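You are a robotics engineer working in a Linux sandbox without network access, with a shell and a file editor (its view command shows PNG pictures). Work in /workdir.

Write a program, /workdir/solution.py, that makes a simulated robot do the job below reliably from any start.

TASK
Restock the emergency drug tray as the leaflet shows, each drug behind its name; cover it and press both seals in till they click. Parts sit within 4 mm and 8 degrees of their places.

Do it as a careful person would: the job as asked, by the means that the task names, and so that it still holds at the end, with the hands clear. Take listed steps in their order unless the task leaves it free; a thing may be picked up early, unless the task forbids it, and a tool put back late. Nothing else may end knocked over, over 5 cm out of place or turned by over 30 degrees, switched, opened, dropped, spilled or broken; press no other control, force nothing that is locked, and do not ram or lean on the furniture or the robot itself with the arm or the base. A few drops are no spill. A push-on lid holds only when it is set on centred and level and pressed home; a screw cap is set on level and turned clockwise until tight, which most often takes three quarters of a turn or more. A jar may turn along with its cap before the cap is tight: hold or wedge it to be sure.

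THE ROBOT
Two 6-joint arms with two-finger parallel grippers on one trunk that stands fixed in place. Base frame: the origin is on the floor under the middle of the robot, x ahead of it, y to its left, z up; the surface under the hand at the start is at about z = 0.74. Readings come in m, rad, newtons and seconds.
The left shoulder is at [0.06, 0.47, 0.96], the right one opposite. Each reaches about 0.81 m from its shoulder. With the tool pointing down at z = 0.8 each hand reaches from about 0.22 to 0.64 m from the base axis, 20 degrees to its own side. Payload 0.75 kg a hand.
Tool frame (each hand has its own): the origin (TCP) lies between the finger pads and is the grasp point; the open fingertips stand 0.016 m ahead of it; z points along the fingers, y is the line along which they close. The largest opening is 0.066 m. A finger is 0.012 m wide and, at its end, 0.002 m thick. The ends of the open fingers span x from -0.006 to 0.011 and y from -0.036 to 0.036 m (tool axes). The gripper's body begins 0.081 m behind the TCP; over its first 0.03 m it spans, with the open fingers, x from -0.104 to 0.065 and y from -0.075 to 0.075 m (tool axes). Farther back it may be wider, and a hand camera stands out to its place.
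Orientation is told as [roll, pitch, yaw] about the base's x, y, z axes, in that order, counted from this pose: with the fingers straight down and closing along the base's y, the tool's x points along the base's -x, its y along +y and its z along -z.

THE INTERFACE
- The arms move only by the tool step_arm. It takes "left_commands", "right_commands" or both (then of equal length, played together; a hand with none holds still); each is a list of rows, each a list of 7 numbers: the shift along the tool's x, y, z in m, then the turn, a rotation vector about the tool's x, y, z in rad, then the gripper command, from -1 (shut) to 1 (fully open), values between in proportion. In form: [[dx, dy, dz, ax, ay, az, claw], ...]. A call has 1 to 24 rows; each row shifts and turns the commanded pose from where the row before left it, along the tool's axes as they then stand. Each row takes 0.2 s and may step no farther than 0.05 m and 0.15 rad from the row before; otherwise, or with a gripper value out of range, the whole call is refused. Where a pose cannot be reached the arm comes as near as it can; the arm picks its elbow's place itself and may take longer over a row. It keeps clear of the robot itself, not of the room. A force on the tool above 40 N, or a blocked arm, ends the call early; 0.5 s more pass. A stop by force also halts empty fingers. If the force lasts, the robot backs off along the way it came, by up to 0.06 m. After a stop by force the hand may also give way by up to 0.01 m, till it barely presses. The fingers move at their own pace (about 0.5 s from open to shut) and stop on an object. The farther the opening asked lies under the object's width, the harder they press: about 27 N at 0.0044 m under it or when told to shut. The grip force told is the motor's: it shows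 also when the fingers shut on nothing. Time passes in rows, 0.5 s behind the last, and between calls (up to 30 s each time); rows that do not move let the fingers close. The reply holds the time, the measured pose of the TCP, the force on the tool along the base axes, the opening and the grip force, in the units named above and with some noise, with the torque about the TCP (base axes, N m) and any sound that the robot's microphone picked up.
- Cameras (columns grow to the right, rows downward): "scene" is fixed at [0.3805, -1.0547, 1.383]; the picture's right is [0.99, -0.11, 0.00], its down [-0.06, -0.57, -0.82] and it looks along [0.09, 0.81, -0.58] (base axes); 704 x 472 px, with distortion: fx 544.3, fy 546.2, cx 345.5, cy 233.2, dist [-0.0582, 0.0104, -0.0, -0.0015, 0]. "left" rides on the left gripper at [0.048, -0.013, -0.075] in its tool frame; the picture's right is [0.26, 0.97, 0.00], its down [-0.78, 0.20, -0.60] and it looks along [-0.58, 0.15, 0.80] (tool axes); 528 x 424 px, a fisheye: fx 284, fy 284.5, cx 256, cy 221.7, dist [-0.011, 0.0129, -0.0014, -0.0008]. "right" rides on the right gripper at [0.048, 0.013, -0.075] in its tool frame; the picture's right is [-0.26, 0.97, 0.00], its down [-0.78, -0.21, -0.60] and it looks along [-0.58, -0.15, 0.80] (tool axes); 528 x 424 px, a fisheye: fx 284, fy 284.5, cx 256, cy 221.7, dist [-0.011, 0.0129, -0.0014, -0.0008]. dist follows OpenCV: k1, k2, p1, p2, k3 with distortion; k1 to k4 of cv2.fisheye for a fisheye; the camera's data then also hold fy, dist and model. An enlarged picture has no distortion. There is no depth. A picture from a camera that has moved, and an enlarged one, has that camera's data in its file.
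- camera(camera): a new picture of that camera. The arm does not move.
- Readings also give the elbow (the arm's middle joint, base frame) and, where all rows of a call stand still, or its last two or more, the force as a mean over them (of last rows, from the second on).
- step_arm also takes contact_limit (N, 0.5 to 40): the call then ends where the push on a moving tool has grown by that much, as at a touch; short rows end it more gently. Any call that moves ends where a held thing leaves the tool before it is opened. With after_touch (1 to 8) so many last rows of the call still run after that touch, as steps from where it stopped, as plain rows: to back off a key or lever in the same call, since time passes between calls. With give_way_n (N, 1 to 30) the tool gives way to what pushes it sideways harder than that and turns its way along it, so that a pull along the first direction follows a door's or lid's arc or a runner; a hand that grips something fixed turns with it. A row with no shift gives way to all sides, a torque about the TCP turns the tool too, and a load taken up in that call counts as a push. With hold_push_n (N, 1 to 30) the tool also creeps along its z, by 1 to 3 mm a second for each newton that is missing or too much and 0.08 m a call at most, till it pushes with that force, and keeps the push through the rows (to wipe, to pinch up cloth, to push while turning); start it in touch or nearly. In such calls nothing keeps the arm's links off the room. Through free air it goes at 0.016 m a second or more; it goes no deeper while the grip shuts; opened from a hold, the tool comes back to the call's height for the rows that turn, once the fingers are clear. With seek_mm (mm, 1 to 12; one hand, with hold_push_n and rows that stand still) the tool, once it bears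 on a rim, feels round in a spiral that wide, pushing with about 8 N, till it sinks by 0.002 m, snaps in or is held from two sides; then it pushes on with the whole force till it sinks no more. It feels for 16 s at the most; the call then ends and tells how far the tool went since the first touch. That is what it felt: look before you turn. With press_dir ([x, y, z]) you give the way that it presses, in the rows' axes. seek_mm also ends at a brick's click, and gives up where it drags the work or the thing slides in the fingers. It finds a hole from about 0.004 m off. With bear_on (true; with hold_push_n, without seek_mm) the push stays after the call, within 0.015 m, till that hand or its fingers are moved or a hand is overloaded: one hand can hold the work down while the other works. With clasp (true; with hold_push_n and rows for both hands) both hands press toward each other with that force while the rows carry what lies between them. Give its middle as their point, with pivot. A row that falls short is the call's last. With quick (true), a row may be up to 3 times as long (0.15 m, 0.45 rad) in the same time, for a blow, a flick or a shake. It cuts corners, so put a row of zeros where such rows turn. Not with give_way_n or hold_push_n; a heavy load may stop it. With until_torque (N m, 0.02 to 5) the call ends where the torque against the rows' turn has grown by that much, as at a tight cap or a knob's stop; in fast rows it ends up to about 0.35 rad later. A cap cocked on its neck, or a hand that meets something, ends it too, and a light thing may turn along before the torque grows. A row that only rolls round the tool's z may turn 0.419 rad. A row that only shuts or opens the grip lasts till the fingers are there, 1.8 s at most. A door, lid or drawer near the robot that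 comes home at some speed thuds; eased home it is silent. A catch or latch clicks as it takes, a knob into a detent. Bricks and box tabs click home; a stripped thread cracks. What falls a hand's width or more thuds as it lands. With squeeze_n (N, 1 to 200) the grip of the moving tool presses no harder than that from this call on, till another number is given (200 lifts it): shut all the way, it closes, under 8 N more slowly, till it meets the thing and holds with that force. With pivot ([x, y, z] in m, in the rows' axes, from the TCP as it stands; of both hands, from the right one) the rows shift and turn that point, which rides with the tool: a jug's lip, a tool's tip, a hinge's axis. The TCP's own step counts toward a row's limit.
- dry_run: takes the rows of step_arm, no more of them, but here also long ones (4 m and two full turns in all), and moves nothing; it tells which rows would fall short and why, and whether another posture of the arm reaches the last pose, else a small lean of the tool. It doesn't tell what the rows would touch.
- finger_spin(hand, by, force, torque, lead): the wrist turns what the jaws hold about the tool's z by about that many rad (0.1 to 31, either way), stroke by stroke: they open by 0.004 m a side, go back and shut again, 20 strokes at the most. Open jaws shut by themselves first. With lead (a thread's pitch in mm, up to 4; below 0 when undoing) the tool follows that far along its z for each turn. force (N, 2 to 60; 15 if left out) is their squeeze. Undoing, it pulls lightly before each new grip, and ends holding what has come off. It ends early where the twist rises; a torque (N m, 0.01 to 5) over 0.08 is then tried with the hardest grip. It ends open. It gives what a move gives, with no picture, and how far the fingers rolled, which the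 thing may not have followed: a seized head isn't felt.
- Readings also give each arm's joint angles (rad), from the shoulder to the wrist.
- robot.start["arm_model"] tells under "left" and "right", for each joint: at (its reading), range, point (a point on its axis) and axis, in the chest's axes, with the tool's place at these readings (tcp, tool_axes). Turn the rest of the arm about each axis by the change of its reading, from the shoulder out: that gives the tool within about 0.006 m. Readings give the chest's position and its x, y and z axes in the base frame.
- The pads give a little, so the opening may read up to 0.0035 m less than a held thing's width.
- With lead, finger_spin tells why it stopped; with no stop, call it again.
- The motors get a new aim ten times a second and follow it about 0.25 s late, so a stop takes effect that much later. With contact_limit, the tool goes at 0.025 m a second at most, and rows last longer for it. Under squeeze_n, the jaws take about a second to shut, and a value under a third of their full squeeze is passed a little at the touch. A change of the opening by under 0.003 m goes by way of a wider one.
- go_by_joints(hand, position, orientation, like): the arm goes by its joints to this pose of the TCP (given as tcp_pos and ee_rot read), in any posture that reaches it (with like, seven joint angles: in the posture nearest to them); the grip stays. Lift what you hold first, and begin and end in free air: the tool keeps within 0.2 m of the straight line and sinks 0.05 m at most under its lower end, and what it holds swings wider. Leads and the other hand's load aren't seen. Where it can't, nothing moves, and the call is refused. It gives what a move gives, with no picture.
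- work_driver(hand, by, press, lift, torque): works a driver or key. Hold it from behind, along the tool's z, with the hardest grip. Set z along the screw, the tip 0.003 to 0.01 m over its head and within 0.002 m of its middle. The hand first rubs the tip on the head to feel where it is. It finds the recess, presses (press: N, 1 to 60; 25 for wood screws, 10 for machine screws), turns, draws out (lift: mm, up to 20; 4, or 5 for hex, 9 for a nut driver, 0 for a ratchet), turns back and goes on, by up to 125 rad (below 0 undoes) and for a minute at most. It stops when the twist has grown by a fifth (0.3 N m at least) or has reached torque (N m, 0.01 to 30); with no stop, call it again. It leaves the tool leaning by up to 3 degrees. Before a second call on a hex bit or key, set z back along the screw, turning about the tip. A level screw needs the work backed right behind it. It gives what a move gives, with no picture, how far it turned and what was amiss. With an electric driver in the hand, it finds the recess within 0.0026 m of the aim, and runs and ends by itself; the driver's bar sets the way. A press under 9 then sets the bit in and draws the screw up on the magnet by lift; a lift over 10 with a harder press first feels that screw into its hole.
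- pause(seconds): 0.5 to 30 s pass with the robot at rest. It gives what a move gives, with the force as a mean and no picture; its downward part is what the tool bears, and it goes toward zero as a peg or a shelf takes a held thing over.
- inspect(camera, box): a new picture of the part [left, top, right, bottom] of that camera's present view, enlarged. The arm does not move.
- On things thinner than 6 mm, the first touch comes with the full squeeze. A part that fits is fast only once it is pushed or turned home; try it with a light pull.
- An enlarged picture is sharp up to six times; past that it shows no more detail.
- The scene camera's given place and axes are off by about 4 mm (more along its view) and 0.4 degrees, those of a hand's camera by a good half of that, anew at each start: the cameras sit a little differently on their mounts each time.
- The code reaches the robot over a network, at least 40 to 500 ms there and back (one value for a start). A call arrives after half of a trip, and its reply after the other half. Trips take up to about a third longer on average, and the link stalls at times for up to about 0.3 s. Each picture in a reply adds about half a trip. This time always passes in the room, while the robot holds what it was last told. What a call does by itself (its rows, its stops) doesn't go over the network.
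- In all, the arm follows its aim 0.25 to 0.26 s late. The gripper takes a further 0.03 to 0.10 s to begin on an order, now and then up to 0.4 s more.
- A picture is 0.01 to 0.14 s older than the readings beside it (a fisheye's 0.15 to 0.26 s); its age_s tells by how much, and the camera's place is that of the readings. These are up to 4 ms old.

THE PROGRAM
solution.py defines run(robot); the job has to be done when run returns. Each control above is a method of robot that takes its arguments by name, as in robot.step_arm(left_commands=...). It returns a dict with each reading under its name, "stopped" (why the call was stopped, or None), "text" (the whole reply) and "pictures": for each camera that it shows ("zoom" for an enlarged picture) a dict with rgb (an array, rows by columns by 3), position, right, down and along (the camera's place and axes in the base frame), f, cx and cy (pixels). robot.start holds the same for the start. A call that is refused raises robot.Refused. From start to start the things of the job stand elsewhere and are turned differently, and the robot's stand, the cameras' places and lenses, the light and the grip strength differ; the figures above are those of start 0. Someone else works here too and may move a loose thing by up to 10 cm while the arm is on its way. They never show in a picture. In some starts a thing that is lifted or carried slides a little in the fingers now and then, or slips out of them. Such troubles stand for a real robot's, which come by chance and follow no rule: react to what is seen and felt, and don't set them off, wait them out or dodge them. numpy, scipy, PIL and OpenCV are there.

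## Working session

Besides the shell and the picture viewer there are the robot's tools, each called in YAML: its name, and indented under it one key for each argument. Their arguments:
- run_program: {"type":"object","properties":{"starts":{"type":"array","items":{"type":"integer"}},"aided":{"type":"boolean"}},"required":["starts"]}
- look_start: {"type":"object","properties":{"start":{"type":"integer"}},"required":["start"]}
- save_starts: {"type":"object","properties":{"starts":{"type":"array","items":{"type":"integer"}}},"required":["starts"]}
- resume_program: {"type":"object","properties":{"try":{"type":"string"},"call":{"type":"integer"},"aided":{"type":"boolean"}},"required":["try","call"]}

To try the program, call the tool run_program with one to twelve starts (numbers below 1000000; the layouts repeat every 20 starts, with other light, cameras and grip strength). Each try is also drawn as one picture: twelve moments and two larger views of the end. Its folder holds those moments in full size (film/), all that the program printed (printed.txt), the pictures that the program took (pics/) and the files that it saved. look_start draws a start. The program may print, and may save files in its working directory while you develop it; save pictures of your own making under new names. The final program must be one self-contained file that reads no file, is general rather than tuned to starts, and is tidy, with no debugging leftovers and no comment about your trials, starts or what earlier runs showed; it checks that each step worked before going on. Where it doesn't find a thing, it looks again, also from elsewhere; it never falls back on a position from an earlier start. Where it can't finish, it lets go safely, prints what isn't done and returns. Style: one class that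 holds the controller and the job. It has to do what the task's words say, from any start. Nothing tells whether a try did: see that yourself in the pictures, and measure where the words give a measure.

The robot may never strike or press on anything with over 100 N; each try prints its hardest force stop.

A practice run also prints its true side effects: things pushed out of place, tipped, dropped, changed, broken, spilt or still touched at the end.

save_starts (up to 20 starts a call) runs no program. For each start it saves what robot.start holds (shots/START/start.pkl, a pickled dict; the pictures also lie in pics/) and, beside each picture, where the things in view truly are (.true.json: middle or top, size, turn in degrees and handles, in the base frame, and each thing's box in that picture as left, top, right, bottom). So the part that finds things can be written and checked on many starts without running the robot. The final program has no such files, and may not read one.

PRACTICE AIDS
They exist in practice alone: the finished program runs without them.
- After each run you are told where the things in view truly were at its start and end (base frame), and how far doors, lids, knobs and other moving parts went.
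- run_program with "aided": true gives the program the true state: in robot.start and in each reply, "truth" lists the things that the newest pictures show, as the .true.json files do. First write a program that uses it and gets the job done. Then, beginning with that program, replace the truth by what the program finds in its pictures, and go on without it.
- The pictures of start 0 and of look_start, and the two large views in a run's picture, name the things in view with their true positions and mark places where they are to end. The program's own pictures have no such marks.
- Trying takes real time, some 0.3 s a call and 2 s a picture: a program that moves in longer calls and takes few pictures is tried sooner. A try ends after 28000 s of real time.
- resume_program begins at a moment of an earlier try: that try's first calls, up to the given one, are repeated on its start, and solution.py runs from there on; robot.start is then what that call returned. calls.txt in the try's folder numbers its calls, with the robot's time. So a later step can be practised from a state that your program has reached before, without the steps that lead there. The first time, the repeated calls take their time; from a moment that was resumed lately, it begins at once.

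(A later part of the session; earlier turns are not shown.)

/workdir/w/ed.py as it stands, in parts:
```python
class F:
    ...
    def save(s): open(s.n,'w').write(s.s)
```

```bash
cd /workdir; tail -90 runs/058_start137/calls.txt | cut -c1-220; ls runs/058_start137/film; python3 - <<'E'
import glob
from PIL import Image, ImageDraw
fs=sorted(glob.glob('runs/058_start137/pics/*_zoom.png'))[-12:]
W=400;H=320
m=Image.new('RGB',(4*W,3*H))
for i,f in enumerate(fs):
    im=Image.open(f).convert('RGB'); im.thumbnail((W,H))
    m.paste(im,((i%4)*W,(i//4)*H))
    ImageDraw.Draw(m).text(((i%4)*W+4,(i//4)*H+4),f.split('/')[-1],fill=(255,255,0))
m.save('w/check_137_last12.png')
E
```

```text
471 710.8 s step_arm
472 712.1 s step_arm
473 712.2 s inspect
474 715.1 s step_arm
475 715.1 s inspect
476 717.0 s step_arm
477 718.9 s step_arm
478 720.6 s step_arm
479 722.4 s step_arm
480 724.1 s step_arm
481 725.3 s step_arm
482 726.1 s step_arm
483 726.8 s step_arm
484 729.0 s step_arm
485 730.4 s step_arm
486 730.4 s inspect
487 733.5 s step_arm
488 733.5 s inspect
489 735.4 s step_arm
490 737.2 s step_arm
491 738.9 s step_arm
492 740.1 s step_arm
493 740.8 s step_arm
494 741.6 s step_arm
495 743.3 s step_arm
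496 745.0 s step_arm
497 748.3 s step_arm
498 752.0 s step_arm
499 752.1 s inspect
500 753.8 s step_arm
501 755.5 s step_arm
502 757.3 s step_arm
503 759.2 s step_arm
504 760.4 s step_arm
505 761.8 s step_arm
506 763.2 s step_arm
507 765.0 s step_arm
508 765.0 s inspect
509 768.2 s step_arm
510 769.5 s step_arm
511 770.7 s step_arm
512 771.6 s go_by_joints
513 772.8 s step_arm
514 773.7 s step_arm
515 774.5 s go_by_joints
516 775.9 s step_arm
517 776.0 s inspect
518 777.6 s step_arm
519 779.3 s step_arm
520 781.1 s step_arm
521 783.0 s step_arm
522 784.2 s step_arm
523 786.0 s step_arm
524 787.7 s step_arm
525 789.0 s step_arm
526 791.0 s step_arm
527 794.4 s step_arm
528 794.4 s inspect
529 797.2 s step_arm
530 797.2 s inspect
531 799.1 s step_arm
532 800.8 s step_arm
533 802.6 s step_arm
534 803.8 s step_arm
535 805.9 s step_arm
536 807.1 s step_arm
537 807.1 s inspect
538 810.1 s step_arm
539 810.1 s inspect
540 812.0 s step_arm
541 813.8 s step_arm
542 815.5 s step_arm
543 816.7 s step_arm
544 817.4 s step_arm
545 818.2 s step_arm
546 819.1 s step_arm
547 820.9 s step_arm
548 826.6 s step_arm
549 827.6 s step_arm
550 827.6 s inspect
551 829.1 s step_arm
552 830.9 s step_arm
553 832.6 s step_arm
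554 834.4 s step_arm
555 835.5 s step_arm
556 836.7 s step_arm
557 837.9 s step_arm
558 839.6 s step_arm
559 839.7 s inspect
560 843.0 s step_arm
00_0s.png
01_43s.png
02_69s.png
03_106s.png
04_148s.png
05_213s.png
06_265s.png
07_368s.png
08_505s.png
09_661s.png
10_735s.png
11_843s.png
```

View /workdir/w/check_137_last12.png

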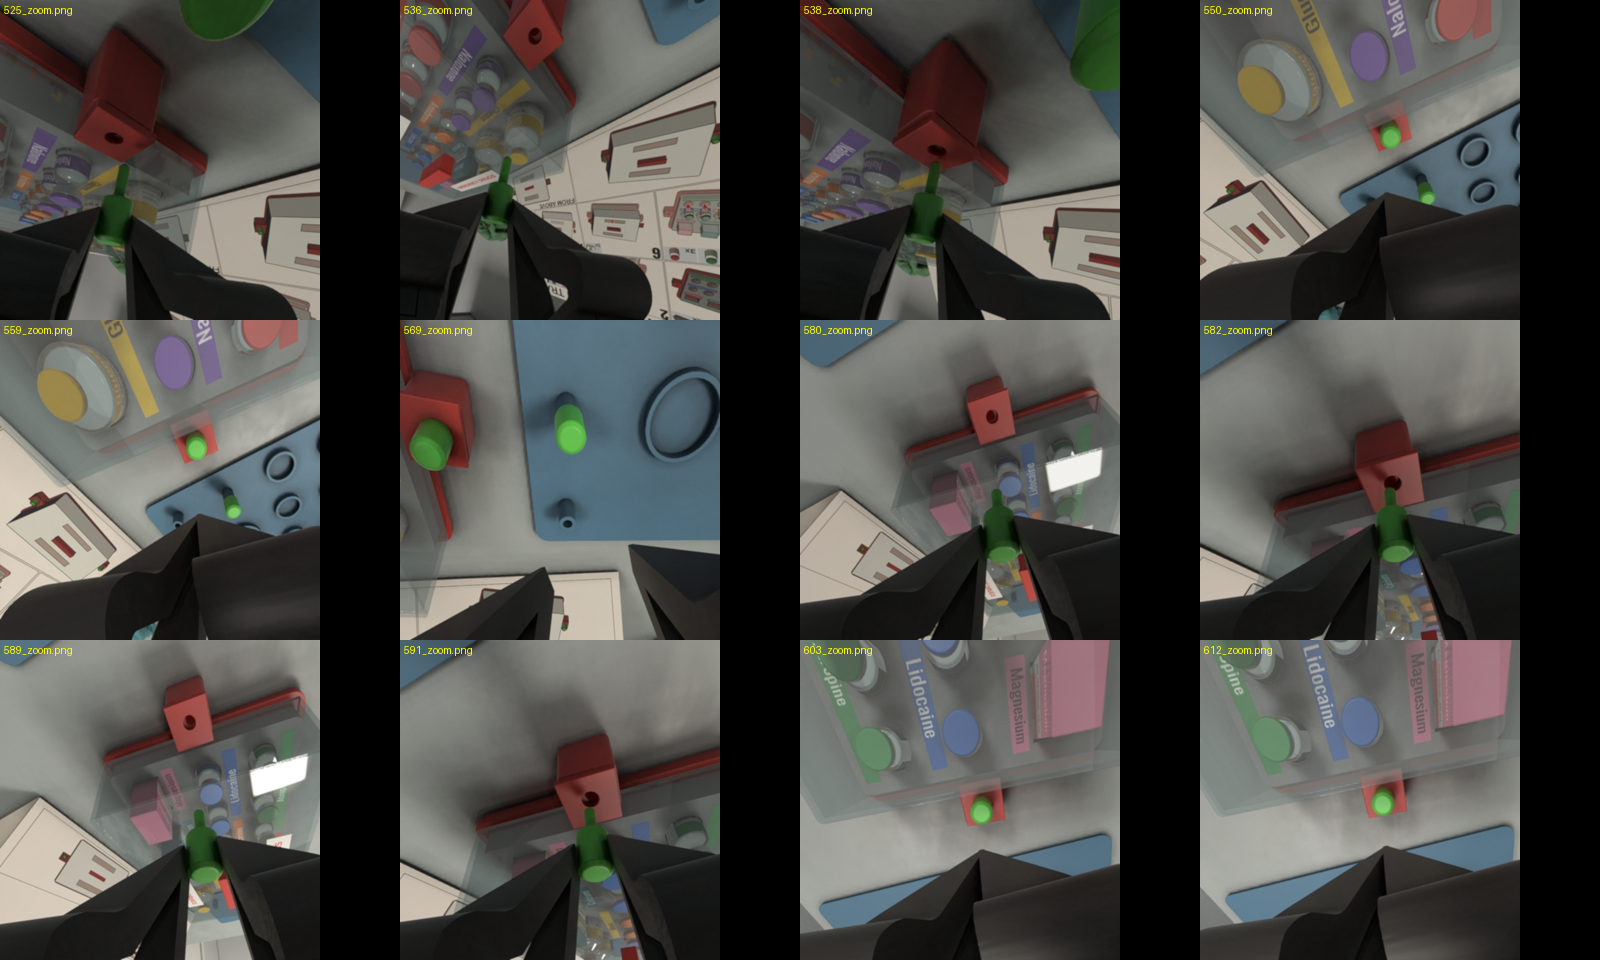

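```bash
cd /workdir; grep -n -i "click" solution.py; echo; n=$(grep -n "def press" solution.py | head -1 | cut -d: -f1); sed -n "${n},$((n+60))p" solution.py; echo; for d in runs/057_start* runs/058_start*; do echo "$d $(cmp -s solution.py $d/solution.py && echo same || echo DIFFERENT) $(tail -1 $d/calls.txt | cut -d' ' -f2)s : $(tr '\n' '|' < $d/printed.txt)"; done
```

```text
6:table. Then the cover goes on, and each seal is put into its lug and pressed until it clicks. After a trouble
762:        self.calibrated = self.filled = self.covered = self.clicked = False
781:        self.clicked |= any("heard" in row and ("snap" in row or "click" in row) for row in reply.get("text", "").splitlines())
1579:        """Press until the click is heard. A seal that was pressed before may be home already and stay silent."""
1598:        self.clicked = False
1601:            if not self.clicked:
1609:        if not (self.clicked or was_home):
1610:            raise RuntimeError("a seal did not click home")

    def press_seal(self, end):
        """Press until the click is heard. A seal that was pressed before may be home already and stay silent."""
        top = SEAL_SEAT + SHAPES["seal"].height
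        points, solids = gripper_points(0), cover_solids(self.cover)

        def pressing(place, heading, tilt):
            return aimed(heading, tilt, place) @ shift(-(4 + 4 * ramp(tilt, 0, 0.05)) * MM, 0, -TIP)

        place = carry(self.tray, [end * (LUG + MM), 0, top])
        cost, hand, tool = min(((self.effort(hand, tool, points, solids) + 8 * tilt, hand, tool)
                                for hand in self.hands.values() for tilt in np.arange(0, 0.9, 0.05)
                                for tool in (pressing(place, heading, tilt) for heading in np.arange(-180, 180, 10) * DEG)),
                               key=by_cost)
        hand.opening = 0
        self.travel(hand, tool)
        before = self.tray
        self.check_seal(hand, end)
        if np.linalg.norm((self.tray - before)[:2, 3]) > 10 * MM:
            raise RuntimeError("the tray is no longer where it was")
        tool = self.tray @ inv(before) @ tool
        self.clicked = False
        self.reach_down(hand, raised(tool, 5 * MM), 15 * MM)
        for force in (12, 16, 20):
            if not self.clicked:
                self.bear_down(hand, force)
        miss = (self.tool(hand) - tool)[:3, 3]
        self.tries[end] += 1
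        self.go(hand, raised(tool, 20 * MM), stride=12 * MM, straight=True)
        self.rise(hand, 2)
        self.check_seal(hand, end)
        was_home = self.tries[end] > 1 and abs(miss[2]) < 1.5 * MM and np.linalg.norm(miss) < 6 * MM
        if not (self.clicked or was_home):
            raise RuntimeError("a seal did not click home")
        self.sealed.add(end)

    def check_seal(self, hand, end):
        """See that the seal stands in its lug."""
        view = self.look(hand, around(carry(self.tray, [end * 125 * MM, 0, 10 * MM]), 70 * MM))
        tray = self.match_tray(view, self.tray, [4, 4, 2, 0.5, 0.5, 1.5], (16, 10, 6, 4, 3))
        if tray is None:
            self.find_tray()
            raise RuntimeError("the tray is no longer where it was")
        seat = tray @ shift(end * LUG, 0, SEAL_SEAT + 2 * MM)
        if fit(view, outline_for("seal"), seat, [0.5, 0.5, 5, 1, 1, 0.01], (16, 10, 6, 4, 3)).share < 0.5:
            self.pinned.discard(end)
            raise RuntimeError("a seal is not in its lug")

    # ------------------------------------------------------------ the job

    def check_tray(self):
        """See which pockets hold their drug, seated; those that should but do not seem to get further looks."""
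        slots = {pocket: shift(pocket[1] * MM, pocket[2] * MM, -POCKET_DEPTH) for pocket in POCKETS}
        seated = set()
        for x, y, distance in ((-55, 10, 0.27), (45, 0, 0.27), (-10, 20, 0.31)):
            target = carry(self.tray, np.array([x, y, 32]) * MM)
            self.view_from(self.right, target, yaw_of(self.tray) + np.pi / 2, 0.4, distance)
            view = self.look(self.right, around(raised(self.tray, 30 * MM)[:3, 3], 0.13))
            tray = self.seek_tray(view)
            if tray is None:
                self.find_tray()
                continue

runs/057_start125 same 809.7s : The tray is stocked, covered and sealed.|
runs/057_start126 same 846.0s : The tray is stocked, covered and sealed.|
runs/057_start127 same 861.7s : The tray is stocked, covered and sealed.|
runs/057_start128 same 942.7s : The tray is stocked, covered and sealed.|
runs/057_start129 same 736.9s : The tray is stocked, covered and sealed.|
runs/057_start130 same 823.7s : The tray is stocked, covered and sealed.|
runs/057_start131 same 865.0s : The tray is stocked, covered and sealed.|
runs/057_start132 same 930.4s : Trouble: the glucose slipped out of the fingers|The tray is stocked, covered and sealed.|
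runs/057_start133 same 806.8s : The tray is stocked, covered and sealed.|
runs/057_start134 same 905.2s : The tray is stocked, covered and sealed.|
runs/057_start135 same 794.2s : The tray is stocked, covered and sealed.|
runs/057_start140 same 863.0s : The tray is stocked, covered and sealed.|
runs/058_start136 same 834.3s : The tray is stocked, covered and sealed.|
runs/058_start137 same 843.0s : The tray is stocked, covered and sealed.|
runs/058_start138 same 826.3s : The tray is stocked, covered and sealed.|
runs/058_start139 same 855.9s : Trouble: the glucose slipped out of the fingers|The tray is stocked, covered and sealed.|
runs/058_start141 same 850.1s : The tray is stocked, covered and sealed.|
runs/058_start142 same 769.0s : The tray is stocked, covered and sealed.|
runs/058_start143 same 1044.1s : The tray is stocked, covered and sealed.|
runs/058_start144 same 849.4s : The tray is stocked, covered and sealed.|
runs/058_start151 same 842.7s : The tray is stocked, covered and sealed.|
runs/058_start157 same 1129.2s : The tray is stocked, covered and sealed.|
runs/058_start160 same 925.1s : The tray is stocked, covered and sealed.|
runs/058_start180 same 933.9s : The tray is stocked, covered and sealed.|
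```

View /workdir/runs/058_start137/film.png

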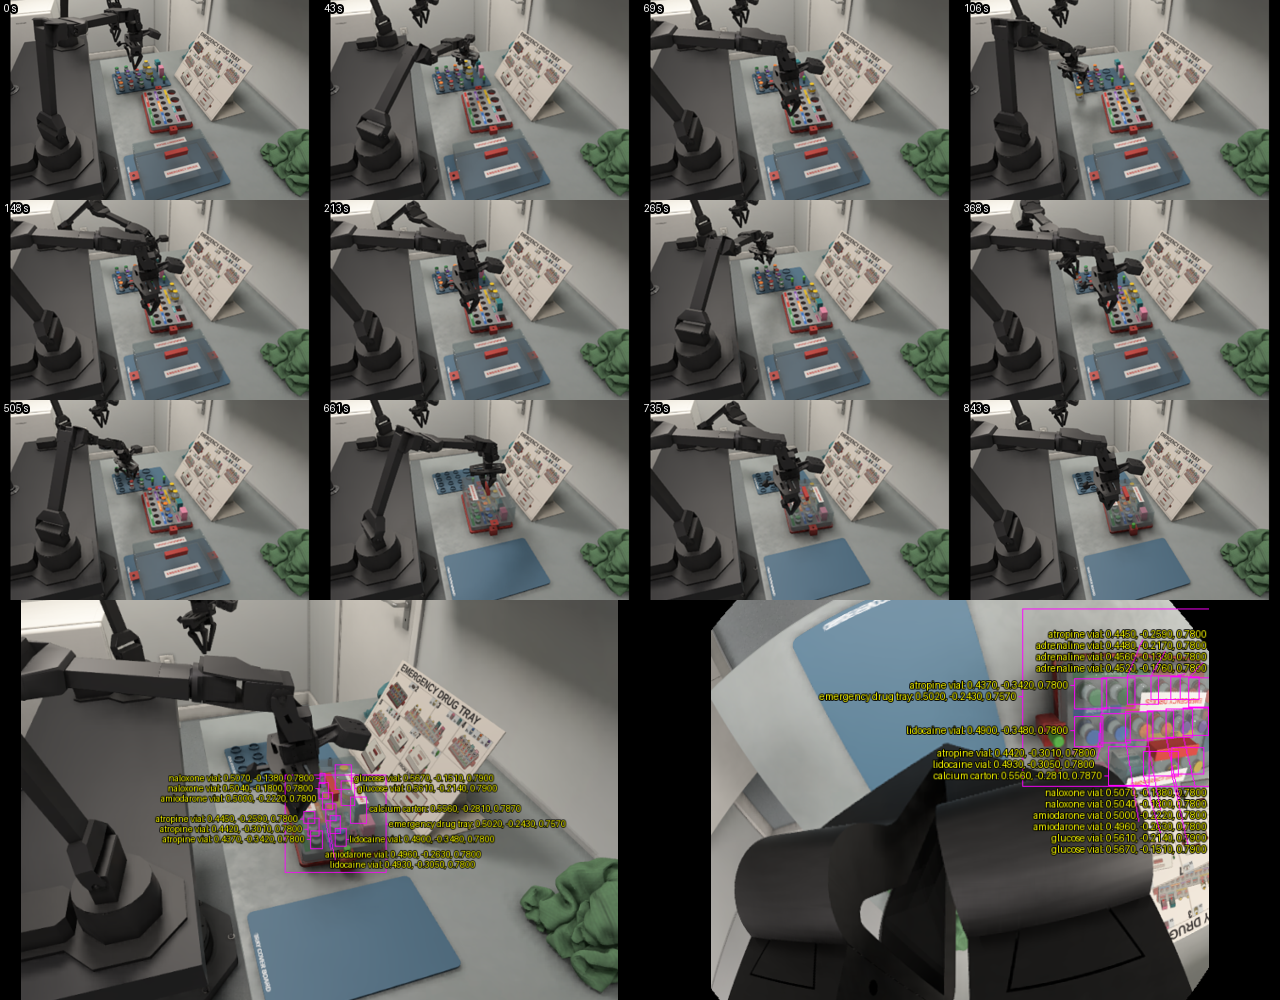

